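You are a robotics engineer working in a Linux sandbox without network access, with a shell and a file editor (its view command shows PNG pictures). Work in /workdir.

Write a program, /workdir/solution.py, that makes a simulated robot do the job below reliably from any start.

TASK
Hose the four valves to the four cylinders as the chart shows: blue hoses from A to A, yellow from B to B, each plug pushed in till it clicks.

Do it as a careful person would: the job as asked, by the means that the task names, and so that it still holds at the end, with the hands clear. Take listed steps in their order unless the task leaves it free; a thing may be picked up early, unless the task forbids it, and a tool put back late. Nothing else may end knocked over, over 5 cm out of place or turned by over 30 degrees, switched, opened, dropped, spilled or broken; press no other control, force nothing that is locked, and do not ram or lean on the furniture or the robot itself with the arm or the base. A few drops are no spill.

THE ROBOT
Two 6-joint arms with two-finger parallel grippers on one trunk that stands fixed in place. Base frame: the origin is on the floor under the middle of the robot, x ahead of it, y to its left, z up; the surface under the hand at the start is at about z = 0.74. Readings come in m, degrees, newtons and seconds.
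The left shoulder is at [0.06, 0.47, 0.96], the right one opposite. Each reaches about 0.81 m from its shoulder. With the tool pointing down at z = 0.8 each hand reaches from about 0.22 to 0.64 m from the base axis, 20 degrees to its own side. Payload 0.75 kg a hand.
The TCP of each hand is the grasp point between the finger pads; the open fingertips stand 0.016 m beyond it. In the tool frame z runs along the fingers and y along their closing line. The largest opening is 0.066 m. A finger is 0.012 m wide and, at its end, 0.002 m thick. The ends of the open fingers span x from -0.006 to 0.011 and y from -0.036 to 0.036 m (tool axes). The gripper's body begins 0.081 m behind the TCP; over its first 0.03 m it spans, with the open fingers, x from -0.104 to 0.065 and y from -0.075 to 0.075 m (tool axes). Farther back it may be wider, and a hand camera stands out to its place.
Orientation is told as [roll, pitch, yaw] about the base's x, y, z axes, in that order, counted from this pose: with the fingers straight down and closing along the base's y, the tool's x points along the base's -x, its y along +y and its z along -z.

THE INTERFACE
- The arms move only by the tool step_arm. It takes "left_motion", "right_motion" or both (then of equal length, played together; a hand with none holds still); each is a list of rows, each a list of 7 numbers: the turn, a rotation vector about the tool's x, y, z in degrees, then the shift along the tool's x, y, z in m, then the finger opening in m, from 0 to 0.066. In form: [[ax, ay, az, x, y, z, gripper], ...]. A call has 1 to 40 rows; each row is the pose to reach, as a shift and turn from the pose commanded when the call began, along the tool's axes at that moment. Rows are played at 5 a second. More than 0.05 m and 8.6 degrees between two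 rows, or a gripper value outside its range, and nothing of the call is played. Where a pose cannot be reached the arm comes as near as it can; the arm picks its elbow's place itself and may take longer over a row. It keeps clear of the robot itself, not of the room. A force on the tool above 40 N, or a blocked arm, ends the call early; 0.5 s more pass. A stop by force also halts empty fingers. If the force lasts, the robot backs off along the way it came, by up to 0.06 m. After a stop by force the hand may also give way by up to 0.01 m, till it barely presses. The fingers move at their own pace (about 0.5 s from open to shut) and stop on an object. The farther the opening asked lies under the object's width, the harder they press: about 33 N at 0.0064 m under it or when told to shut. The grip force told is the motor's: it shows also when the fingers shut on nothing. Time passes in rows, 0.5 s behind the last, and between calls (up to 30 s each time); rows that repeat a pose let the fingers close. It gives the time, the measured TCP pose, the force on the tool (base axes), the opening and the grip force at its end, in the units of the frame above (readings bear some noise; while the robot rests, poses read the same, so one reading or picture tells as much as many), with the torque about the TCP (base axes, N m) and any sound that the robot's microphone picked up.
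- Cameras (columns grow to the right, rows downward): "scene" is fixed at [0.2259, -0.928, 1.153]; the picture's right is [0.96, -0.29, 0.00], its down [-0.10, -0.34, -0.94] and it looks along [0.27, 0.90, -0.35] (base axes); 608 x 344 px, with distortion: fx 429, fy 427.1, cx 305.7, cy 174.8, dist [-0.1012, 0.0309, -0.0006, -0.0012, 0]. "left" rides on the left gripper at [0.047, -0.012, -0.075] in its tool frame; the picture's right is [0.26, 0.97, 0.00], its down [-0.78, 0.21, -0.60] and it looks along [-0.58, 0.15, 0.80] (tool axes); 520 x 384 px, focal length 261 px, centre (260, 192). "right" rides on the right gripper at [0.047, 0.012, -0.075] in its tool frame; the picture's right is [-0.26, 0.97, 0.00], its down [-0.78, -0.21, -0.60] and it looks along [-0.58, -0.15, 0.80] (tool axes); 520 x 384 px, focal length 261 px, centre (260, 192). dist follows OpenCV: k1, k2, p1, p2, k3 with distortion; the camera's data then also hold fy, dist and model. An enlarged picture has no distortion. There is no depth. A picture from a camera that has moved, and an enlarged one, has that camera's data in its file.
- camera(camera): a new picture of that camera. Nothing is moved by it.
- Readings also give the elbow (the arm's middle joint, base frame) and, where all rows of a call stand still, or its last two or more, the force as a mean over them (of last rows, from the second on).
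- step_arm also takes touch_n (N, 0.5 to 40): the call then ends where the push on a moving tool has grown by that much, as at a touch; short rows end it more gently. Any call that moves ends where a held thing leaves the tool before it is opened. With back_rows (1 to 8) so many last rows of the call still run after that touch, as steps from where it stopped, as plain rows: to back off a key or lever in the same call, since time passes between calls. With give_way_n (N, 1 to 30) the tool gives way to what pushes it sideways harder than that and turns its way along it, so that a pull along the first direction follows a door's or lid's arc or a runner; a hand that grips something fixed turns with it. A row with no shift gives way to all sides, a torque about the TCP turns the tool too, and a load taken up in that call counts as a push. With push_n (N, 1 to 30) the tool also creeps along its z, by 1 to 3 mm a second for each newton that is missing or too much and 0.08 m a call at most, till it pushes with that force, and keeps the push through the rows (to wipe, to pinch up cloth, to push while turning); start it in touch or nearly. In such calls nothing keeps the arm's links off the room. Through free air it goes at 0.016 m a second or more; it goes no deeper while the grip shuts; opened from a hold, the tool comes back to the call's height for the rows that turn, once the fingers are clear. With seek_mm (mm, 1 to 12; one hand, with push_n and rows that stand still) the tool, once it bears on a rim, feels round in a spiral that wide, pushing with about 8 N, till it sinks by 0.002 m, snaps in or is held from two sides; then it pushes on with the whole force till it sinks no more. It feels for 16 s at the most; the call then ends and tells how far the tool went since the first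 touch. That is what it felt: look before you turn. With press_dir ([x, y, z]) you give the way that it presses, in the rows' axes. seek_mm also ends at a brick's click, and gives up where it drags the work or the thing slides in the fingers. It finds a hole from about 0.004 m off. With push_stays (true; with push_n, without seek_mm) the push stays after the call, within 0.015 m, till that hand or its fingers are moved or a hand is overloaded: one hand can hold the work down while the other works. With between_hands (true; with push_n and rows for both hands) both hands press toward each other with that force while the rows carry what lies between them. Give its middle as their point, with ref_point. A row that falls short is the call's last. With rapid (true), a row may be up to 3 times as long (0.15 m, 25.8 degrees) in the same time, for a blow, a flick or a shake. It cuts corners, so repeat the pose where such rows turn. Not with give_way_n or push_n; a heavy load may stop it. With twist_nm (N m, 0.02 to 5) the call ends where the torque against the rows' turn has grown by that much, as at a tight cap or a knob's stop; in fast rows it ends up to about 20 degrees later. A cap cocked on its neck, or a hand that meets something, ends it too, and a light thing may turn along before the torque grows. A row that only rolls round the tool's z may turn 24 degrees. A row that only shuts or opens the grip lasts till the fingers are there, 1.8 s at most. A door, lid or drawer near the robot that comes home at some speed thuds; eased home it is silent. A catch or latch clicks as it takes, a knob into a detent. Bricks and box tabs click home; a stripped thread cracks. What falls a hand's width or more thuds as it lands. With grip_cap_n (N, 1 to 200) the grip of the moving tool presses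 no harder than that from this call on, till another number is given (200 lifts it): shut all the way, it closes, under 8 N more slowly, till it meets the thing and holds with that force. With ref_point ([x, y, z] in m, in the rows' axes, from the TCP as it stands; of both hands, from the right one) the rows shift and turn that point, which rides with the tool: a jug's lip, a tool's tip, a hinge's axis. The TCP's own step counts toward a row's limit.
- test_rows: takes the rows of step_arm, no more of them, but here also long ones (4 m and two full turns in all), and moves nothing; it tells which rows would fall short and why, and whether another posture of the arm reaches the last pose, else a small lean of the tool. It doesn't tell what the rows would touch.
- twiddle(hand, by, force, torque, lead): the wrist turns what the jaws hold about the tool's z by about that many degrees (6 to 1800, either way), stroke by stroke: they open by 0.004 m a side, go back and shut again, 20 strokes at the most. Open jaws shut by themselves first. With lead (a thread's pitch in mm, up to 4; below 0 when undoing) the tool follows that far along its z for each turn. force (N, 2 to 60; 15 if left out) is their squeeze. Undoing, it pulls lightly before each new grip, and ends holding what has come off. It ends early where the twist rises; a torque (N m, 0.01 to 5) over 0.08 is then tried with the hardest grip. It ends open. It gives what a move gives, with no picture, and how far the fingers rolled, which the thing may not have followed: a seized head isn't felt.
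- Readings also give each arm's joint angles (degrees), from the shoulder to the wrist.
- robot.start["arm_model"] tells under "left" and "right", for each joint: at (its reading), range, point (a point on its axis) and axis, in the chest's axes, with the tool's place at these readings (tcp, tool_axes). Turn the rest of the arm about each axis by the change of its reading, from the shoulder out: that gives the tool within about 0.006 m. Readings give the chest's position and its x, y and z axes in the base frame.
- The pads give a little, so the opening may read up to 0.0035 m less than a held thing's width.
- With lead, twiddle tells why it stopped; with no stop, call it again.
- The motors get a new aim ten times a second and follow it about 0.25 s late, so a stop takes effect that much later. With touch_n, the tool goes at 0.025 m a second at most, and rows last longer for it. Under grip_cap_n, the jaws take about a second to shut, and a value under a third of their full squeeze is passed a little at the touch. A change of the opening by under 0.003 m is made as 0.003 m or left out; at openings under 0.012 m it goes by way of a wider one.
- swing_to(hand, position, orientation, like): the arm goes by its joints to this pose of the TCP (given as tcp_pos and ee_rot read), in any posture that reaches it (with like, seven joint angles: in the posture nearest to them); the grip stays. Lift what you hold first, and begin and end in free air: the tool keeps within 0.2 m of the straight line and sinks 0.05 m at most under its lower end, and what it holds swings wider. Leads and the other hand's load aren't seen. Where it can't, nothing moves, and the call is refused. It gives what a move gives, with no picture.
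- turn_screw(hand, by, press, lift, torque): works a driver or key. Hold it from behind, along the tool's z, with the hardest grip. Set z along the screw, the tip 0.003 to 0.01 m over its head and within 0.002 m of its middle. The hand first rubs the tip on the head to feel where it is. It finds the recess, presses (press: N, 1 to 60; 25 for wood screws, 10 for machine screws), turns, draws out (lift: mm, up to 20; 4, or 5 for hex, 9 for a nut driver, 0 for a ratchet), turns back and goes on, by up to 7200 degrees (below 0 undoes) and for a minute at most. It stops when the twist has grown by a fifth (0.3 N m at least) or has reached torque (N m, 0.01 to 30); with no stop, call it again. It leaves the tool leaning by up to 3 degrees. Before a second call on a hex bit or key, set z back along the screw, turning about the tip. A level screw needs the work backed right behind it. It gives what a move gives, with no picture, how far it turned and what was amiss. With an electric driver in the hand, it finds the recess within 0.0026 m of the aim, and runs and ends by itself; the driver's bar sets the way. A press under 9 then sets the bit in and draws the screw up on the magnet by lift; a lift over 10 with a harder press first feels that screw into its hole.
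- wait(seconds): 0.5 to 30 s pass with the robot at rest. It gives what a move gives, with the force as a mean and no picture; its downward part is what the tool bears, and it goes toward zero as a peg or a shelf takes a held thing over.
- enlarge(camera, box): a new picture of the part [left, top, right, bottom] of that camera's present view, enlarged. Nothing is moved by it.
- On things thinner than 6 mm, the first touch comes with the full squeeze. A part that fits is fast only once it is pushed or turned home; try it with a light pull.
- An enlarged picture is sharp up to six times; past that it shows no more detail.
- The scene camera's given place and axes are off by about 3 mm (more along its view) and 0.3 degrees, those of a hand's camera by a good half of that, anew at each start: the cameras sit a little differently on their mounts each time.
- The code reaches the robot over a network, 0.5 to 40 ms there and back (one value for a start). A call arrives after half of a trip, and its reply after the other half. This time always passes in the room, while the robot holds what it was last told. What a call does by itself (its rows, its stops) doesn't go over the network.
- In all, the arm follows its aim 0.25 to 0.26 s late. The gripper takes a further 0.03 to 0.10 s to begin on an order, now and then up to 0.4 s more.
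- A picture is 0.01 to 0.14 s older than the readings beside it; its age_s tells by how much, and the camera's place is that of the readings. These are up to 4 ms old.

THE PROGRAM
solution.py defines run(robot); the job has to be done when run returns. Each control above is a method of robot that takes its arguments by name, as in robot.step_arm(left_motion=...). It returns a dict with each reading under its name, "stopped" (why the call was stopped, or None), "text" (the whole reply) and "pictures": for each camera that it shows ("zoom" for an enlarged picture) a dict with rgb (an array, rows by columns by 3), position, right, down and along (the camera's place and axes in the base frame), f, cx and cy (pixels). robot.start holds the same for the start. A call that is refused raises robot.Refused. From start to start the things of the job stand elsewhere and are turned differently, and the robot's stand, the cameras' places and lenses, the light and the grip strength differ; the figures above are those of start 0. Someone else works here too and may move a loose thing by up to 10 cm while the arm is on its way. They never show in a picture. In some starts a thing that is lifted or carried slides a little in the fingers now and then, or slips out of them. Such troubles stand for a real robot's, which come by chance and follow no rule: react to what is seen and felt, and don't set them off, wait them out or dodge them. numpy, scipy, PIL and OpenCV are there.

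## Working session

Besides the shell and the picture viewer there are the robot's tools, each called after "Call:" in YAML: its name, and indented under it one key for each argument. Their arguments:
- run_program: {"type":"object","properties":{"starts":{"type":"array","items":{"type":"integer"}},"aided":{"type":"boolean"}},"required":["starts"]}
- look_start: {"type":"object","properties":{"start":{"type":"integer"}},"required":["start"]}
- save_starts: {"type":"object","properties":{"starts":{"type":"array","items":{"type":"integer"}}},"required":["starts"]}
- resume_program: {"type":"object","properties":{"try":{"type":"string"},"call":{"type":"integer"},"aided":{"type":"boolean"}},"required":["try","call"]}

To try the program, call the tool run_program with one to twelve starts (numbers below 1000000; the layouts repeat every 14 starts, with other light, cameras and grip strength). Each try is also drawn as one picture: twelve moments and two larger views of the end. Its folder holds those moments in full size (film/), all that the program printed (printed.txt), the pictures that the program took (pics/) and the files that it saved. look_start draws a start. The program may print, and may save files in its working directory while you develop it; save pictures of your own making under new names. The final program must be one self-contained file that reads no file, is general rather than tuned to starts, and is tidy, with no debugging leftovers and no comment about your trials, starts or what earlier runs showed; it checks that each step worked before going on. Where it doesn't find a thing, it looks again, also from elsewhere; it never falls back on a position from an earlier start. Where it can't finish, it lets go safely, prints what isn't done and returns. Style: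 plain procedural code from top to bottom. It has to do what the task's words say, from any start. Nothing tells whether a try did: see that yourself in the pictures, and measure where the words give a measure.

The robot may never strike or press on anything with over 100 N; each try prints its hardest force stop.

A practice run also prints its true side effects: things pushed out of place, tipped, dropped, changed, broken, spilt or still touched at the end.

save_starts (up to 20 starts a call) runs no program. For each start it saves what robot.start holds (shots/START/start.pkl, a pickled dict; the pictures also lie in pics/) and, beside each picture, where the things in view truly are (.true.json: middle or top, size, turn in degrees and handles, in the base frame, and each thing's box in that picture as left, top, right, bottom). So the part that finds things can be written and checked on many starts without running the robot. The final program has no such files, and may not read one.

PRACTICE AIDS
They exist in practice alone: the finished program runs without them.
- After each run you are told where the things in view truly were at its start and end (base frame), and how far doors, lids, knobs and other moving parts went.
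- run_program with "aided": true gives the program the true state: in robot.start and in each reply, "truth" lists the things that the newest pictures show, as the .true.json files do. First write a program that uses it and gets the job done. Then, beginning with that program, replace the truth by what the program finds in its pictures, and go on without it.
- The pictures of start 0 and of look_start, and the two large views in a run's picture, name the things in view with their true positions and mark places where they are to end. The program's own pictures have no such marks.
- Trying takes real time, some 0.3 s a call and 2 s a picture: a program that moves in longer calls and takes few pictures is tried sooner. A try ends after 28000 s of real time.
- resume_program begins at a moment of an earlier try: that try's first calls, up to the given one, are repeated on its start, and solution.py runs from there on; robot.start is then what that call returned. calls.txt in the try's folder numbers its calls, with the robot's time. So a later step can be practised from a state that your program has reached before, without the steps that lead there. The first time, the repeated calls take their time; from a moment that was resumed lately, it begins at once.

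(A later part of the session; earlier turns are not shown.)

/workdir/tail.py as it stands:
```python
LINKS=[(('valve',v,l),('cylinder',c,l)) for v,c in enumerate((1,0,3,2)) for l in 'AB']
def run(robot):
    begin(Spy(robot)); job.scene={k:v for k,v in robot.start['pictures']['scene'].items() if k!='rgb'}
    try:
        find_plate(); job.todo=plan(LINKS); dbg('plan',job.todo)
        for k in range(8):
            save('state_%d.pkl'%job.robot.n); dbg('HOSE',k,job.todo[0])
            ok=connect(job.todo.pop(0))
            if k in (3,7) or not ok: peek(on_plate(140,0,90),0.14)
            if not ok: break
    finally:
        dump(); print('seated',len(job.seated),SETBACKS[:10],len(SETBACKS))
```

```bash
cd /workdir && ls && cat mk.sh && wc -l src/*.py && cat src/a_arm.py
```

```text
D.pkl
D2.pkl
board.py
cal.py
dev.py
dev_tail.py
fitdims.py
fitq.py
fitq2.py
ld.py
lib.py
lib0.py
lib1.py
lib2.py
m.png
m_scene.png
mk.sh
mont.py
pics
plug.py
runs
shots
sim.py
solution.py
src
src_020
st.py
start0
state1.pkl
t.py
tail.py
tail_ins.py
tl.py
#!/bin/bash
# usage: mk.sh tail.py  -> solution.py ; also lib.py (no tail)
cat src/[a-w]_*.py > lib.py
cat lib.py dev_tail.py $1 > solution.py
cat >> lib.py <<'EOT'
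def dbg(*a): pass
def note(*a): pass
def log(*a): pass
def extra(): pass
EOT
  424 src/a_arm.py
  221 src/b_plate.py
  222 src/c_plug.py
  157 src/e_steps.py
  432 src/f_job.py
 1456 total
"""Hoses four valves to four cylinders with two arms.

Both arms are first calibrated against the plate, so that they work in one true frame. For each
hose, one hand takes a plug off the table and lets the other plug hang, the second hand takes that
one, and each hand pushes its plug home. Lengths are in metres and angles in degrees.
"""
import functools
import itertools
from types import SimpleNamespace

import cv2
import numpy as np
from scipy.optimize import least_squares, linear_sum_assignment
from scipy.spatial.transform import Rotation

MM = 0.001
TABLE = 0.74
UP = np.array([0.0, 0.0, 1.0])
HANDS = ("left", "right")
OTHER = {"left": "right", "right": "left"}
SIDE = {"left": 1, "right": -1}

job = SimpleNamespace()


class Setback(Exception):
    """A step didn't work; the job goes on from the state that things are in."""

    def __init__(self, text, weight=1):
        super().__init__(text)
        self.weight = weight


# ---------------------------------------------------------------- geometry

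def unit(v):
    v = np.asarray(v, float)
    return v / np.linalg.norm(v, axis=-1, keepdims=True)


def rot_y(angle):
    c, s = np.cos(np.radians(angle)), np.sin(np.radians(angle))
    return np.array([[c, 0, s], [0, 1, 0], [-s, 0, c]])


def rot_z(angle):
    c, s = np.cos(np.radians(angle)), np.sin(np.radians(angle))
    return np.array([[c, -s, 0], [s, c, 0], [0, 0, 1]])


def rot(vector):
    return cv2.Rodrigues(np.radians(np.asarray(vector, float)))[0]


def turn(A, B):
    """The rotation vector that takes axes A to axes B, in A's axes."""
    return Rotation.from_matrix(A.T @ B).as_rotvec(degrees=True)


def angle_between(a, b):
    return np.degrees(np.arccos(np.clip(unit(a) @ unit(b), -1, 1)))


def level(azimuth):
    return rot_z(azimuth)[:, 0]


def azimuth_of(v):
    return np.degrees(np.arctan2(v[1], v[0]))


def wrap(angle):
    return (angle + 180) % 360 - 180


def slanted(axis, toward, slant):
    """Tool axes whose z leans from `axis` toward `toward`, with the camera on the side of `axis`."""
    toward = unit(toward - axis * (axis @ toward))
    c, s = np.cos(np.radians(slant)), np.sin(np.radians(slant))
    x, z = s * axis - c * toward, c * axis + s * toward
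    return np.c_[x, np.cross(z, x), z]


# ---------------------------------------------------------------- the arms

UPPER_ARM, FOREARM, HAND_LENGTH = np.array([0.0595, 0, 0.3]), 0.3, 0.1998
JOINT_LOW = np.array([-170, -100, 25, -170, 12, -170])
JOINT_HIGH = np.array([170, 68, 172, 170, 122, 170])
JOINT_PLAY = np.array([0.22, 0.1, 0.5, 0.17, 0.17, 0.23])
JOINT_SAG = np.array([0, 2.4, 1.4, 3.8, 2.1, 0])  # degrees for a metre of lever
JOINT_STIFFNESS = np.array([43, 220, 227, 62, 56, 10.4])  # N m for a radian
TOOL_DOWN = np.diag([-1.0, 1.0, -1.0])
WIDE_OPEN = 0.066


def shoulder(hand):
    return np.array([0.06, 0.47 * SIDE[hand], 0.96])


def heading(hand, point):
    return azimuth_of(point - shoulder(hand))


def read_pose(hand, q):
    """The tool pose that the robot reports at joint readings q."""
    s = -SIDE[hand]
    R = rot_z(s * q[0]) @ rot_y(q[1])
    p = shoulder(hand) + R @ UPPER_ARM
    R = R @ rot_y(q[2])
    p = p + R[:, 2] * FOREARM
    R = R @ rot_z(s * q[3]) @ rot_y(q[4]) @ rot_z(s * q[5])
    return p + R[:, 2] * HAND_LENGTH, R


def read_joints(hand, p, R):
    """Both wrist postures that give this reported pose; none if it is out of reach."""
    s, upper = -SIDE[hand], np.linalg.norm(UPPER_ARM)
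    w = p - R[:, 2] * HAND_LENGTH - shoulder(hand)
    cosine = (w @ w - upper ** 2 - FOREARM ** 2) / (2 * upper * FOREARM)
    if abs(cosine) > 1:
        return []
    bend, crank = np.arccos(cosine), np.arctan2(UPPER_ARM[0], UPPER_ARM[2])
    lift = np.arctan2(np.hypot(w[0], w[1]), w[2]) - np.arctan2(FOREARM * np.sin(bend), upper + FOREARM * cosine)
    yaw, pitch, elbow = azimuth_of(w), np.degrees(lift - crank), np.degrees(bend + crank)
    M = (rot_z(yaw) @ rot_y(pitch + elbow)).T @ R
    swivel, wrist, roll = azimuth_of(M[:, 2]), angle_between(M[:, 2], UP), azimuth_of([-M[2, 0], M[2, 1]])
    return [np.array([s * yaw, pitch, elbow, s * wrap(swivel + flip), sign * wrist, s * wrap(roll + flip)])
            for flip, sign in ((0, 1), (180, -1))]


def nearest(postures, q):
    return min(postures, key=lambda c: np.abs(c - q).sum())


def true_pose(hand, q, errors=None):
    """The tool's true pose; errors are six joint offsets and the shift and turn of the shoulder."""
    e = job.arm[hand].errors if errors is None else errors
    p, R = read_pose(hand, q + e[:6])
    B = rot(e[9:12])
    return shoulder(hand) + e[6:9] * MM + B @ (p - shoulder(hand)), B @ R


def posture(hand, p, R):
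    """The joint readings, with the wrist bent the usual way, that put the tool truly at this pose; or None."""
    e = job.arm[hand].errors
    B = rot(e[9:12])
    found = read_joints(hand, shoulder(hand) + B.T @ (p - shoulder(hand) - e[6:9] * MM), B.T @ R)
    return found[0] - e[:6] if found else None


def reach(hand, p, R):
    q = posture(hand, p, R)
    if ease(q) < -6:
        raise Setback("a pose is out of reach")
    return q


def near(hand, p, R):
    """An easy posture at or near a pose in free air."""
    outward = level(heading(hand, p))
    shifts = sorted(np.arange(-0.12, 0.1, 0.015), key=abs)
    return reach(hand, max((p + s * outward for s in shifts), key=lambda p: min(ease(posture(hand, p, R)), 4)), R)


def ease(q):
    """By how many degrees a posture keeps off the joints' ends, the full stretch and the wrist's dead point."""
    return -np.inf if q is None else min((q - JOINT_LOW).min(), (JOINT_HIGH - q).min())


def reported(hand):
    R = Rotation.from_euler("xyz", job.reply[hand + "_ee_rot"], degrees=True).as_matrix() @ TOOL_DOWN
    return np.array(job.reply[hand + "_tcp_pos"]), R


def joints(hand):
    q = np.delete(job.reply[hand + "_joint angles"], 2)
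    return nearest(read_joints(hand, *reported(hand)) or [q], q)


def pose(hand):
    return true_pose(hand, joints(hand))


def opening(hand):
    return job.reply[hand + "_opening"]


def jacobian(hand, q):
    """The tool's shift and turn for a radian of each joint."""
    p, R = read_pose(hand, q)
    moved = [read_pose(hand, q + np.degrees(d)) for d in 1e-5 * np.eye(6)]
    return np.array([np.r_[a - p, (A @ R.T)[[2, 0, 1], [1, 2, 0]]] for a, A in moved]).T / 1e-5


def lead(hand, q, way=0):
    """How far the command has to lead the joints against gravity, and against friction when they turn that way."""
    lever = jacobian(hand, q)[2]
    return JOINT_SAG * lever + way * (JOINT_PLAY + [0, 1.17 * abs(lever[1]), 0, 0, 0, 0])


# ---------------------------------------------------------------- motion

def order(control, **arguments):
    try:
        job.reply = getattr(job.robot, control)(**arguments)
    except job.robot.Refused as refusal:
        raise Setback(f"{control} was refused: {refusal}")
    job.sounds += job.reply.get("heard") or ""
    extra()  #DEV


def play(paths):
    """Plays lists of commanded joint angles, one list for each moving hand."""
    length = max(len(path) for path in paths.values())
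    for first in range(0, length, 40):
        motions, ends = {}, {}
        for hand, path in paths.items():
            arm, path = job.arm[hand], (list(path) + [path[-1]] * length)[first:min(first + 40, length)]
            p0, R0 = read_pose(hand, arm.command)
            motions[hand + "_motion"] = [np.r_[turn(R0, R), R0.T @ (p - p0), arm.opening].tolist()
                                         for p, R in (read_pose(hand, q) for q in path)]
            ends[hand] = path[-1]
        check_gap(paths, first)  #DEV
        order("step_arm", **motions)
        for hand in paths:
            job.arm[hand].command = ends[hand]
        note('play', ends)  #DEV
        if job.reply["stopped"] or "commanded pose" in job.reply["text"] or "short" in job.reply["text"]:
            for hand in paths:
                job.arm[hand].command, job.arm[hand].in_step = joints(hand) + lead(hand, joints(hand)), False
            raise Setback(job.reply["stopped"] or "the arm fell short")
    for hand in paths:  #DEV
        if np.abs(job.arm[hand].command - joints(hand)).max() > 15: dbg('BRANCH', hand, job.arm[hand].command, joints(hand))  #DEV


def swing(hand, q):
    """Goes to a posture by a move that also makes the commanded pose known."""
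    command = q + lead(hand, q)
    p, R = read_pose(hand, command)
    angles = Rotation.from_matrix(R @ TOOL_DOWN).as_euler("xyz", degrees=True)
    order("swing_to", hand=hand, position=p.tolist(), orientation=angles.tolist(),
          like=np.insert(command, 2, 0).tolist())
    job.arm[hand].in_step = not job.reply["stopped"]
    job.arm[hand].command = command if job.arm[hand].in_step else joints(hand)


def get_in_step(hand):
    """After a stop the commanded pose is known only roughly; in free air this makes it known again."""
    if not job.arm[hand].in_step:
        swing(hand, joints(hand))


def row_size(hand, start, end, step):
    (a, A), (b, B) = read_pose(hand, start), read_pose(hand, end)
    return max(np.linalg.norm(b - a) / step, np.linalg.norm(turn(A, B)) / 8, np.abs(end - start).max() / 12)


def rows_needed(hand, start, end, step):
    path = np.linspace(start, end, 5)
    return int(4.2 * max(row_size(hand, a, b, step) for a, b in zip(path, path[1:]))) + 1


def straight(hand, start, end, count):
    """Postures between two that keep the TCP on a straight line while the wrist's joints turn evenly."""
    path = np.linspace(start, end, count + 1)[1:]
    for q, goal in zip(path, np.linspace(read_pose(hand, start)[0], read_pose(hand, end)[0], count + 1)[1:]):
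        for _ in range(3):
            J = jacobian(hand, q)[:3, :3]
            q[:3] += np.degrees(np.linalg.solve(J.T @ J + 0.003 * np.eye(3), J.T @ (goal - read_pose(hand, q)[0])))
            q[:3] = np.clip(q[:3], np.minimum(JOINT_LOW, end)[:3], np.maximum(JOINT_HIGH, end)[:3])
    return path


def travel(routes, step=0.035):
    """Moves one or both arms through lists of postures, leg by leg in step with each other."""
    paths = {hand: [job.arm[hand].command] for hand in routes}
    for leg in range(max(len(route) for route in routes.values())):
        ends = {hand: route[min(leg, len(route) - 1)] for hand, route in routes.items()}
        ends = {hand: q + lead(hand, q) for hand, q in ends.items()}
        count = max(rows_needed(hand, paths[hand][-1], ends[hand], step) for hand in routes)
        while True:
            legs = {hand: [path[-1], *straight(hand, path[-1], ends[hand], count)] for hand, path in paths.items()}
            if all(row_size(hand, a, b, 1.3 * step) < 1 for hand in legs for a, b in zip(legs[hand], legs[hand][1:])):
                break
            count += count // 4 + 1
        for hand, path in paths.items():
            path.extend(legs[hand][1:])
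            job.arm[hand].bias = np.zeros(6)
    play({hand: path[1:] + path[-1:] for hand, path in paths.items()})


def follow(hand, route, step=0.008):
    """Moves an arm closely through postures, making up for each joint's friction."""
    arm, last = job.arm[hand], joints(hand)
    path = [arm.command]
    for goal in route:
        arm.way = np.where(np.abs(goal - last) > 0.02, np.sign(goal - last), arm.way)
        for q in np.linspace(last, goal, rows_needed(hand, last, goal, step) + 1)[1:]:
            end = q + lead(hand, q, arm.way) + arm.bias
            path.extend(np.linspace(path[-1], end, rows_needed(hand, path[-1], end, 0.03) + 1)[1:])
        last = goal
    play({hand: path[1:] + path[-1:]})


def settle(hand, p, R, along):
    """Comes to a true pose with each joint turning the way it will go on along that direction."""
    goal = reach(hand, p, R)
    run_up = goal - 0.4 * np.where(reach(hand, p - 0.005 * along, R) <= goal, 1, -1)
    follow(hand, [run_up, (run_up + goal) / 2, goal], 0.012)
    note('settle', hand, (pose(hand)[0] - p) * 1000, joints(hand) - goal)  #DEV
    job.arm[hand].bias += 0.4 * np.clip(goal - joints(hand), -1, 1)


def pressing(hand, q, point, force):
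    """The command that leads the joints past a posture so far that an upward force, and no twist, bears on a point."""
    J = jacobian(hand, q)
    torques = J.T @ np.r_[force * UP, np.cross(point - true_pose(hand, q)[0], force * UP)]
    way = np.linalg.solve(J.T @ J + 1e-4 * np.eye(6), J[2]) * np.sign(force)
    return q + lead(hand, q, np.clip(way / 0.7, -1, 1)) + np.degrees(torques / JOINT_STIFFNESS)


def press(hand, q, point, force, rows=3):
    arm = job.arm[hand]
    end = pressing(hand, q, point, force) + arm.bias
    rows = max(rows, rows_needed(hand, arm.command, end, 0.015))
    play({hand: np.linspace(arm.command, end, rows + 1)[1:]})


def glide(hand, p, R, step=0.008):
    """Goes in a straight line to a true pose."""
    start, axes = pose(hand)
    count = int(np.linalg.norm(p - start) / step) + 1
    follow(hand, [reach(hand, start + k * (p - start), axes @ rot(k * turn(axes, R)))
                  for k in np.arange(1, count + 1) / count], 1.5 * step)


def grip(hand, width):
    job.arm[hand].opening = width
    play({hand: [job.arm[hand].command] * 3})


def pause(seconds):
    order("wait", seconds=seconds)


def begin(robot):
    job.robot, job.reply, job.arm, job.views = robot, robot.start, {}, []
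    job.plate, job.sounds, job.finder, job.tried, job.catches = None, "", {}, [], 0
    job.seated, job.standing = set(), set()
    for hand in HANDS:
        p, R = reported(hand)
        picture = robot.start["pictures"][hand]
        mount = R.T @ (picture["position"] - p), R.T @ np.c_[picture["right"], picture["down"], picture["along"]]
        job.arm[hand] = SimpleNamespace(command=joints(hand), opening=WIDE_OPEN, mount=mount, errors=np.zeros(18),
                                        way=np.zeros(6), bias=np.zeros(6), in_step=False, plug=None, seen=False)


# ---------------------------------------------------------------- pictures

def camera_pose(hand, q, errors=None):
    """A hand camera's true place and axes; the last six errors are the shift and turn of its mount."""
    e = job.arm[hand].errors if errors is None else errors
    p, R = true_pose(hand, q, e)
    place, axes = job.arm[hand].mount
    return p + R @ (place + e[12:15] * MM), R @ rot(e[15:18]) @ axes


def developed(hand, shot):
    """A hand camera's picture with the true pose from which it was taken."""
    place, axes = job.arm[hand].mount
    R = np.c_[shot["right"], shot["down"], shot["along"]] @ axes.T
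    q = nearest(read_joints(hand, shot["position"] - R @ place, R) or [joints(hand)], joints(hand))
    return SimpleNamespace(rgb=shot["rgb"], f=shot["f"], centre=np.array([shot["cx"], shot["cy"]]),
                           n=getattr(job.robot, 'n', 0),  #DEV
                           q=q, camera=camera_pose(hand, q))


def shoot(hand):
    return developed(hand, job.robot.camera(camera=hand)["pictures"][hand])


def close_up(hand, point, radius):
    """An enlarged picture round a point, or as near to it as the camera sees."""
    whole = job.robot.start["pictures"][hand]
    place, axes = camera_pose(hand, joints(hand))
    x, size = (point - place) @ axes, np.array(whole["rgb"].shape[1::-1])
    scale = whole["f"] / max(x[2], MM)
    half = size / 2 * np.clip(2 * radius * scale / size[1], 1 / 6, 1)
    middle = np.clip(x[:2] * scale + [whole["cx"], whole["cy"]], half, size - half)
    box = np.rint(np.r_[middle - half, middle + half]).astype(int).tolist()
    return developed(hand, job.robot.enlarge(camera=hand, box=box)["pictures"]["zoom"])


def project(picture, points, camera=None):
    place, axes = camera or picture.camera
    x = (points - place) @ axes
    return x[..., :2] / np.maximum(x[..., 2:], 1e-6) * picture.f + picture.centre


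def rays(picture, pixels, camera=None):
    return np.c_[(pixels - picture.centre) / picture.f, np.ones(len(pixels))] @ (camera or picture.camera)[1].T


def inside(picture, pixels, margin=0):
    return np.all((pixels > margin) & (pixels < np.array(picture.rgb.shape[1::-1]) - margin), axis=-1)


def smooth(image, sigma):
    return cv2.GaussianBlur(image.astype(np.float32), (0, 0), sigma)


def sample(image, pixels):
    u = np.clip(pixels - 0.5, -9, 9999).astype(np.float32)
    return cv2.remap(image, u[..., 0], u[..., 1], cv2.INTER_LINEAR, borderMode=cv2.BORDER_REPLICATE)


def aimed(hand, R, target, distance, pixel=(0, -60)):
    """Where the tool must be for its camera to see the target at a pixel, counted from the middle."""
    place, axes = job.arm[hand].mount
    return target - R @ (place + distance * axes @ unit([*pixel, job.robot.start["pictures"][hand]["f"]]))


def peak_offset(before, at, after):
    return np.clip(0.5 * (before - after) / np.minimum(before - 2 * at + after, -1e-6), -1, 1)
```

```bash
cd /workdir && cat src/f_job.py
```

```text
# ---------------------------------------------------------------- held plugs

ABOVE_LOOPS = 0.19  # a laid hose may stand this high over its ports


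def plug_of(hand):
    p, R = pose(hand)
    return p + R @ job.arm[hand].plug[0], R @ job.arm[hand].plug[1]


def stem_end(hand):
    centre, axis = plug_of(hand)
    return centre + STEM_END * axis


def holds(hand):
    return job.arm[hand].plug is not None and opening(hand) > MM


def close_on(hand, centre, axis):
    """Shuts the fingers on a plug, which they bring to their middle plane; False if they get anything else."""
    p, R = pose(hand)
    job.arm[hand].plug = R.T @ (centre - p) * [1, 0, 1], unit(R.T @ axis * [1, 0, 1])
    grip(hand, 0)
    dbg('closed', hand, opening(hand), describe(hand))  #DEV
    if not 0.009 < opening(hand) < 0.0127:
        let_go(hand)
    return holds(hand)


def let_go(hand):
    job.arm[hand].plug = None
    grip(hand, AJAR)


def back_off(hand):
    p, R = pose(hand)
    follow(hand, [near(hand, p - 0.04 * R[:, 2] + 0.015 * UP, R)], 0.02)


def measure_held(hand, colour):
    """Measures how the plug sits in the fingers and notes whether it was seen there; gives the picture."""
    arm, (p, R), (centre, axis) = job.arm[hand], pose(hand), plug_of(hand)
    picture = close_up(hand, centre + 0.006 * axis, 0.03)

    def fit(shift, tilt):
        start, lean = centre + shift * MM * axis, rot(tilt * R[:, 1]) @ axis
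        return fit_plug([picture], colour, start, lean, lambda c, a: np.r_[
            (c - start) @ R / MM / [4, 0.8, 4], np.degrees(a - lean) @ R / [2.5, 1, 2.5]], (p, R))

    c, a, share = fit(0, 0)
    if share < 0.8:
        c, a, share = max((fit(*start) for start in itertools.product((0, 4, -4, 9), (0, 7, -7, 18, -18))),
                          key=lambda found: found[2] - 0.002 * angle_between(found[1], axis))
    log('held', hand, picture, colour, c, a)  #DEV
    dbg('held', hand, round(share, 2), np.round((c - centre) @ R * 1000, 1), np.round(np.degrees(a - axis) @ R, 1), opening(hand))  #DEV
    arm.seen = share > 0.45
    if arm.seen:
        arm.plug = R.T @ (c - p), R.T @ a
    return picture


def well_held(hand, port):
    """Whether a hand holds a plug so that it can push it into this port."""
    if not holds(hand) or not job.arm[hand].seen or opening(hand) < 0.009:
        return False
    centre, axis = job.arm[hand].plug
    slant = np.degrees(np.arctan2(axis[0], axis[2]))
    deeper, _, farther = (centre - held_at(slant)[0]) @ rot_y(slant) / MM
    return 38 < slant < 66 and abs(deeper) < 6 and abs(farther) < 7 and approach(hand, port, (centre, axis))[0] < 400


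def approach(hand, port, held):
    return best_approach(approaches(hand, port, held), job.seated | job.standing)


def park(hand):
    p, R = pose(hand)
    travel({hand: [near(hand, np.r_[p[:2], max(p[2], 0.97)], R), parked(hand)]})


# ---------------------------------------------------------------- taking a hose off the table

LOOKOUTS = ((150, 220), (290, 215), (20, 230), (150, 340), (300, 330), (20, 340), (390, 200), (150, 450))


def grasp_pose(plug, way, slant, yaw, roll):
    axis = way * level(azimuth_of(plug.axis) + yaw)
    R = rot(roll * axis) @ slanted(axis, -UP, slant)
    return plug.centre - R @ held_at(slant, (1.5 - 0.1 * abs(roll)) * MM)[0], R


def grasps(hand, plug, wanted):
    """The ways to take a lying plug, each with its cost; a way other than the wanted one needs a second take."""
    found = []
    for way, slant, yaw, roll in itertools.product((1, -1), (*SLANTS, 90), (0, -10, 10, -20, 20), (0, -8, 8, -16, 16)):
        p, R = grasp_pose(plug, way, slant, yaw, roll)
        room = min(ease(posture(hand, p + height * UP, R)) for height in (0, 0.1))
        if room > 0 and off_platform(hand, pressing(hand, posture(hand, p, R), p, -3), 0.005):
            cost = 0.1 * max(10 - room, 0) ** 2 + 0.01 * yaw ** 2 + 0.015 * roll ** 2 + 3 * (slant != wanted)
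            found.append((cost + 30 * (way < 0 or slant == 90), (way, slant, yaw, roll)))
    return found


def pick(hand, colour, plug, how):
    p, R = grasp_pose(plug, *how)
    job.arm[hand].opening = AJAR
    travel({hand: [reach(hand, p + height * UP, R) for height in (0.1, 0.04)]})
    picture = close_up(hand, plug.centre, 0.04)
    score, centre, axis = spot_plug(picture, colour, plug.centre, plug.axis, 0.012, (-10, 0, 10))
    centre, axis, share = fit_plug([picture], colour, centre, axis, lying)
    log('pick', hand, picture, colour, centre, axis)  #DEV
    dbg('pick', hand, how, round(score, 2), round(share, 2), np.round((centre - plug.centre) * 1000, 1), axis)  #DEV
    if score < 0.5 or share < 0.5 or angle_between(axis, plug.axis) > 15:
        raise Setback("the plug isn't where it was")
    plug.centre, plug.axis = centre, axis
    p, R = grasp_pose(plug, *how)
    settle(hand, p + 0.018 * UP, R, -UP)
    glide(hand, p, R)
    dbg('at plug', np.round((pose(hand)[0] - p) * 1000, 1))  #DEV
    if np.linalg.norm(pose(hand)[0] - p) > 0.006:
        raise Setback("the fingers don't get down to the plug")
    if not close_on(hand, centre, axis):
        raise Setback("the fingers didn't close on the plug alone")
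    glide(hand, p + 0.06 * UP, R, 0.015)


def survey(hand, colour, x, y, slant):
    """Looks at a part of the table; gives the ways to take the plugs that lie there, each with its cost."""
    R = slanted(level(-90 * SIDE[hand]), -UP, SLANTS[0])
    q = posture(hand, aimed(hand, R, on_plate(x, y * SIDE[hand], 6), 0.32, (0, -100)), R)
    if ease(q) < 0:
        return []
    job.arm[hand].opening = WIDE_OPEN
    travel({hand: [q]})
    picture = shoot(hand)
    log('survey', hand, picture, colour, None, None)  #DEV
    return [(cost + 150 * plug.clutter + 40 * plug.centre[0]
             + 20 * sum(np.linalg.norm(plug.centre - spot) < 0.01 for spot in job.tried), plug, how)
            for plug in plugs_on_table(picture, colour) for cost, how in grasps(hand, plug, slant)]


def fetch(colour, slants):
    """Looks for a loose hose of this colour and takes it by a plug."""
    hands = sorted(HANDS, key=lambda hand: hand != job.finder.get(colour))
    first_looks = LOOKOUTS[:3] if colour in job.finder else LOOKOUTS[:1]
    for lookouts, hand in itertools.product((first_looks, LOOKOUTS), hands):
        for x, y in lookouts:
            choices = survey(hand, colour, x, y, slants[hand])
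            if choices:
                _, plug, how = min(choices, key=lambda choice: choice[0])
                job.finder[colour] = hand
                job.tried.append(plug.centre)
                return pick(hand, colour, plug, how)
        park(hand)
    raise Setback(f"no loose {colour} hose is in sight and reach", weight=8)


# ---------------------------------------------------------------- taking the second plug

# Azimuths of the holding and the catching hand. A hanging hose bows to one side, and where it bows
# toward the catching hand, that hand's bracket pushes it away; each pair turns the bow another way.
CATCHES = ((85, 80), (30, 35), (100, 95))


def find_hanging(hand, colour, centre, radius):
    """The middle and axis of a plug that hangs within a radius of this place."""
    picture = close_up(hand, centre, radius + 0.022)
    scales = (0.75, 0.87, 1, 1.15, 1.3) if radius > 0.03 else (0.93, 1, 1.07)
    score, start, _ = spot_plug(picture, colour, centre, -UP, radius, (0,), scales)
    centre, axis, share = fit_plug([picture], colour, start, -UP, lambda c, a: np.r_[
        (c - start) / (radius / 3 + 0.002), np.degrees(a + UP) / 3])
    log('upright', hand, picture, colour, centre, axis)  #DEV
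    dbg('upright', hand, round(score, 2), round(share, 2), np.round(centre, 4), axis)  #DEV
    if score < 0.5 or share < 0.45:
        raise Setback("no hanging plug shows")
    return centre, axis


def catch(hand, colour, site, azimuth, held):
    """Waits till a hanging plug is still and closes a hand on it from the side."""
    centre, _ = find_hanging(hand, colour, site, 0.06)
    for _ in range(8):
        pause(0.5)
        last, (centre, _) = centre, find_hanging(hand, colour, centre, 0.02)
        if np.abs((centre - last) @ rot_z(azimuth) * [0.3, 1, 1]).max() < 0.002:
            break
    dbg('hangs', np.round((centre - site) * 1000))  #DEV
    p, R = upright(held, centre - STEM_END * UP, azimuth)
    job.arm[hand].opening = AJAR
    settle(hand, p - 0.03 * level(azimuth), R, level(azimuth))
    for _ in range(5):
        centre, axis = find_hanging(hand, colour, centre, 0.012)
        p, R = upright(held, centre - STEM_END * UP, azimuth)
        dbg('  off', np.round((p - pose(hand)[0]) @ rot_z(azimuth) * 1000, 1))  #DEV
        if np.any(np.abs((p - pose(hand)[0]) @ rot_z(azimuth)) > np.array([2, 3.5, 2.5]) * MM):
            glide(hand, p, R)
        elif close_on(hand, centre, axis):
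            return measure_held(hand, colour)
    raise Setback("the plug keeps out of the fingers")


def hand_over(holder, colour, slant):
    """Lets the hose hang from one hand, above the laid hoses, and takes its lower plug with the other."""
    hand, side = OTHER[holder], SIDE[holder]
    site = np.array([np.clip(on_plate(100, 0, 0)[0], 0.37, 0.41), 0.05 * side, TABLE + 0.26])
    facing, azimuth = side * np.array(CATCHES[job.catches % len(CATCHES)])
    R = slanted(level(-facing), -UP, 0)
    centre, axis = job.arm[holder].plug
    over = site + (0.315 + 0.04 * (R @ axis)[2]) * UP + 0.06 * R @ axis * [1, 1, 0] - R @ centre
    p, axes = pose(holder)
    lifted = [near(holder, np.r_[p[:2], 1.05], axes)] if p[2] < 1 and abs(p[1] - job.plate[0][1]) < 0.17 else []
    aside = np.array([np.clip(p[0], 0.32, 0.43), side * np.clip(side * p[1], 0.02, 0.35), over[2]])
    held = held_at(slant, 2 * MM)
    ready, axes = upright(held, site - STEM_END * UP - 0.09 * level(azimuth), azimuth)
    job.arm[hand].opening = WIDE_OPEN
    travel({holder: lifted + [near(holder, aside, R), reach(holder, over, R)],
            hand: [parked(hand)] * (len(lifted) + 1) + [reach(hand, ready, axes)]}, step=0.025)
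    pause(1.5)
    measure_held(holder, colour)
    job.catches += 1
    catch(hand, colour, site, azimuth, held)
    job.catches = 0
    travel({holder: [near(holder, over + [0, 0.09 * side, -0.07], R), beside(holder, stem_end(hand) + 0.03 * UP)]})


def beside(hand, point):
    """The easiest posture that holds the hand's plug upright a little way to its own side of a point."""
    held = job.arm[hand].plug if job.arm[hand].plug[1][0] > 0 else held_at(SLANTS[0])
    tip = point + [0, 0.15 * SIDE[hand], 0]
    poses = [upright(held, tip, -azimuth * SIDE[hand]) for azimuth in range(30, 91, 10)]
    return near(hand, *max(poses, key=lambda pose: min(ease(posture(hand, *pose)), 20) + 3 * abs(pose[1][1, 2])))


# ---------------------------------------------------------------- plugging in

HOSE_SPAN = 0.25  # two upright plugs of one hose can be held this far apart


def hover(hand, port, mate, held):
    """Brings a hand over a port from as high as its hose allows, while the other hand's plug follows.

    Gives the azimuth of its approach."""
    _, azimuth = approach(hand, port, held)
    if azimuth is None:
        raise Setback("the port is out of reach as the plug is held")
    place, height = port_place(port), ABOVE_LOOPS
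    if holds(hand) and mate in job.seated:
        height = min(height, np.sqrt(max(HOSE_SPAN ** 2 - np.sum((place - port_place(mate)) ** 2), 0.08 ** 2)))
    routes = {hand: [near(hand, *upright(held, place + h * UP, azimuth)) for h in (height, 0.06)]}
    if holds(OTHER[hand]):
        routes[OTHER[hand]] = [beside(OTHER[hand], place + h * UP) for h in (ABOVE_LOOPS, 0.16)]
    travel(routes)
    return azimuth


def find_hole(hand, port, azimuth):
    """Feeds the stem of the held plug into a port; gives the place of the port's hole."""
    def over(point, height):
        return upright(job.arm[hand].plug, point + height * MM * UP, azimuth)

    place = hole = port_place(port)
    travel({hand: [reach(hand, *over(place, 30))]})
    for offsets in ((0, 0), (0, 1.3), (0, -1.3), (0, 0), (0.7, -0.7)):
        settle(hand, *over(hole, 7), -UP)
        seen, share = fit_hole(measure_held(hand, COLOURS[port[2]]), place)
        dbg('hole', round(share, 2), np.round((seen - place) @ rot_z(azimuth) * 1000, 1))  #DEV
        LOG[-1]['port'] = seen  #DEV
        hole = seen if share > 0.6 else place
        for offset in offsets:
            aim = hole + offset * MM * level(azimuth)
            settle(hand, *over(aim, 2.5), -UP)
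            t0 = (stem_end(hand) - hole) @ rot_z(azimuth) * 1000  #DEV
            follow(hand, [reach(hand, *over(aim, height)) for height in (0, -2)])
            t1 = (stem_end(hand) - hole) @ rot_z(azimuth) * 1000  #DEV
            press(hand, reach(hand, *over(aim, -3)), aim, -9)
            dbg('try', offset, t0.round(1), t1.round(1), np.round((stem_end(hand) - hole) @ rot_z(azimuth) * 1000, 1), np.round(job.reply[hand + '_force'] @ rot_z(azimuth)))  #DEV
            off = stem_end(hand) - hole
            if off[2] < -3.3 * MM and np.linalg.norm(off[:2]) < 4 * MM:
                return hole
            glide(hand, *over(aim, 6))
    raise Setback("the stem doesn't find the hole")


def push_home(hand, port, hole, azimuth):
    """Pushes a plug whose stem is in a hole ever harder, till it clicks or slides in the fingers.

    True if it clicked and its sleeve is down on the collar."""
    q = reach(hand, *upright(job.arm[hand].plug, hole - 0.009 * UP, azimuth))
    start = stem_end(hand)
    for force in (14, 20, 25, 30, 34):
        press(hand, q, hole, -force)
        dbg('push', force, np.round((stem_end(hand) - hole) @ rot_z(azimuth) * 1000, 1), np.round(job.reply[hand + '_force'] @ rot_z(azimuth)), np.round(joints(hand) - q, 1), job.sounds)  #DEV
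        off = stem_end(hand) - start
        if "snap" in job.sounds or off[2] < -0.011 or np.linalg.norm(off[:2]) > 0.0025:
            break
    press(hand, q, hole, -3, 4)
    measure_held(hand, COLOURS[port[2]])
    proud = (plug_of(hand)[0] - hole)[2] - SLEEVE_HALF
    dbg('SEAT', port, job.sounds, np.round((plug_of(hand)[0] - hole) * 1000, 1), job.arm[hand].seen)  #DEV
    if not job.arm[hand].seen:
        return "snap" in job.sounds
    return proud < (1.7 * MM if "snap" in job.sounds else 0)


def take_standing(hand, port, azimuth, held):
    """Closes a hand on the plug that stands in a port; False if there is none."""
    centre = port_place(port) + (SLEEVE_HALF + (port not in job.seated) * 2.5 * MM) * UP
    p, R = upright(held, centre - STEM_END * UP, azimuth)
    job.arm[hand].opening = AJAR
    settle(hand, p - 0.03 * level(azimuth) + 0.004 * UP, R, level(azimuth))
    glide(hand, p, R)
    if close_on(hand, centre, -UP):
        measure_held(hand, COLOURS[port[2]])
    return holds(hand)


def draw_out(hand, port):
    """Pulls the held plug straight out of its port."""
    q, (p, R), place = joints(hand), pose(hand), port_place(port)
    for force in (8, 14, 20, 25, 30):
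        press(hand, q, place, force)
        dbg('pull', force, np.round((pose(hand)[0] - p) * 1000, 1), job.reply[hand + '_force'], job.sounds)  #DEV
        if (pose(hand)[0] - p)[2] > 0.004:
            break
    glide(hand, p + 0.02 * UP, R)
    measure_held(hand, COLOURS[port[2]])
    if not holds(hand) or (stem_end(hand) - place)[2] < -0.003:
        let_go(hand)
        raise Setback("the plug doesn't come out")
    job.seated.discard(port)
    job.standing.discard(port)
    travel({hand: [near(hand, p + 0.09 * UP, R)]})


def plug_in(hand, port, mate, slant):
    """Seats the plug that a hand holds, or the one that stands loose in the port."""
    held = job.arm[hand].plug if holds(hand) else held_at(slant, 3 * MM)
    dbg('plug_in', hand, port, *approach(hand, port, held), describe(hand))  #DEV
    azimuth, hole = hover(hand, port, mate, held), port_place(port)
    if holds(hand):
        job.standing.add(port)
        job.sounds = ""
        hole = find_hole(hand, port, azimuth)
    for last_try in (False, False, True):
        if not holds(hand) and not take_standing(hand, port, azimuth, held_at(slant, 3 * MM)):
            job.standing.discard(port)
            raise Setback("the plug is gone")
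        if last_try:
            draw_out(hand, port)
            raise Setback("the plug doesn't go home; a hose may lie under it")
        if push_home(hand, port, hole, azimuth):
            job.standing.discard(port)
            job.seated.add(port)
        let_go(hand)
        back_off(hand)
        if port in job.seated:
            return park(hand)
        setback('regrip')  #DEV


def unplug(hand, port, mate, slant):
    held = held_at(slant, 3 * MM)
    if take_standing(hand, port, hover(hand, port, mate, held), held):
        return draw_out(hand, port)
    job.seated.discard(port)
    raise Setback("the plug is gone")


# ---------------------------------------------------------------- the job

def next_step(ends):
    """Takes the next step toward a laid hose; its ends are (hand, port, slant) in the order of plugging."""
    colour, slants = COLOURS[ends[0][1][2]], {hand: slant for hand, _, slant in ends}
    holders = [hand for hand in HANDS if holds(hand)]
    (hand, port, slant), (other, mate, other_slant) = sorted(ends, key=lambda end: end[1] in job.seated)
    if port in job.standing and hand not in holders:
        plug_in(hand, port, mate, slant)
    elif mate in job.seated:
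        if well_held(hand, port):
            plug_in(hand, port, mate, slant)
        else:
            unplug(other, mate, port, other_slant)
    elif not holders:
        fetch(colour, slants)
    elif len(holders) == 1:
        hand_over(holders[0], colour, slants[OTHER[holders[0]]])
    elif ill_held := [hand for hand, port, _ in ends if not well_held(hand, port)]:
        dbg('ILL HELD', ill_held, [describe(h) for h in ill_held])  #DEV
        let_go(ill_held[0])
        back_off(ill_held[0])
        park(ill_held[0])
    else:
        plug_in(hand, port, mate, slant)


def recover(ends):
    """Brings the hands into free air after a setback."""
    for hand, port, _ in ends:
        try:
            if holds(hand) and port in job.standing and (stem_end(hand) - port_place(port))[2] < -3 * MM:
                let_go(hand)
            if holds(hand):
                job.standing.discard(port)
                p, R = pose(hand)
                travel({hand: [near(hand, np.r_[p[:2], max(p[2], 0.87)], R)]})
                get_in_step(hand)
                measure_held(hand, COLOURS[port[2]])
            elif np.abs(joints(hand) - parked(hand)).max() > 5 or not job.arm[hand].in_step:
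                let_go(hand)
                back_off(hand)
                park(hand)
                get_in_step(hand)
        except Setback as again:
            dbg('IN RECOVER', again)  #DEV
            continue


def connect(ends):
    """Lays one hose, going on from each setback as long as that makes sense."""
    patience = 20
    while patience > 0 and not all(port in job.seated for _, port, _ in ends):
        try:
            patience -= 0.5
            next_step(ends)
        except Setback as trouble:
            setback(trouble)  #DEV
            patience -= trouble.weight
            recover(ends)
    return patience > 0
```

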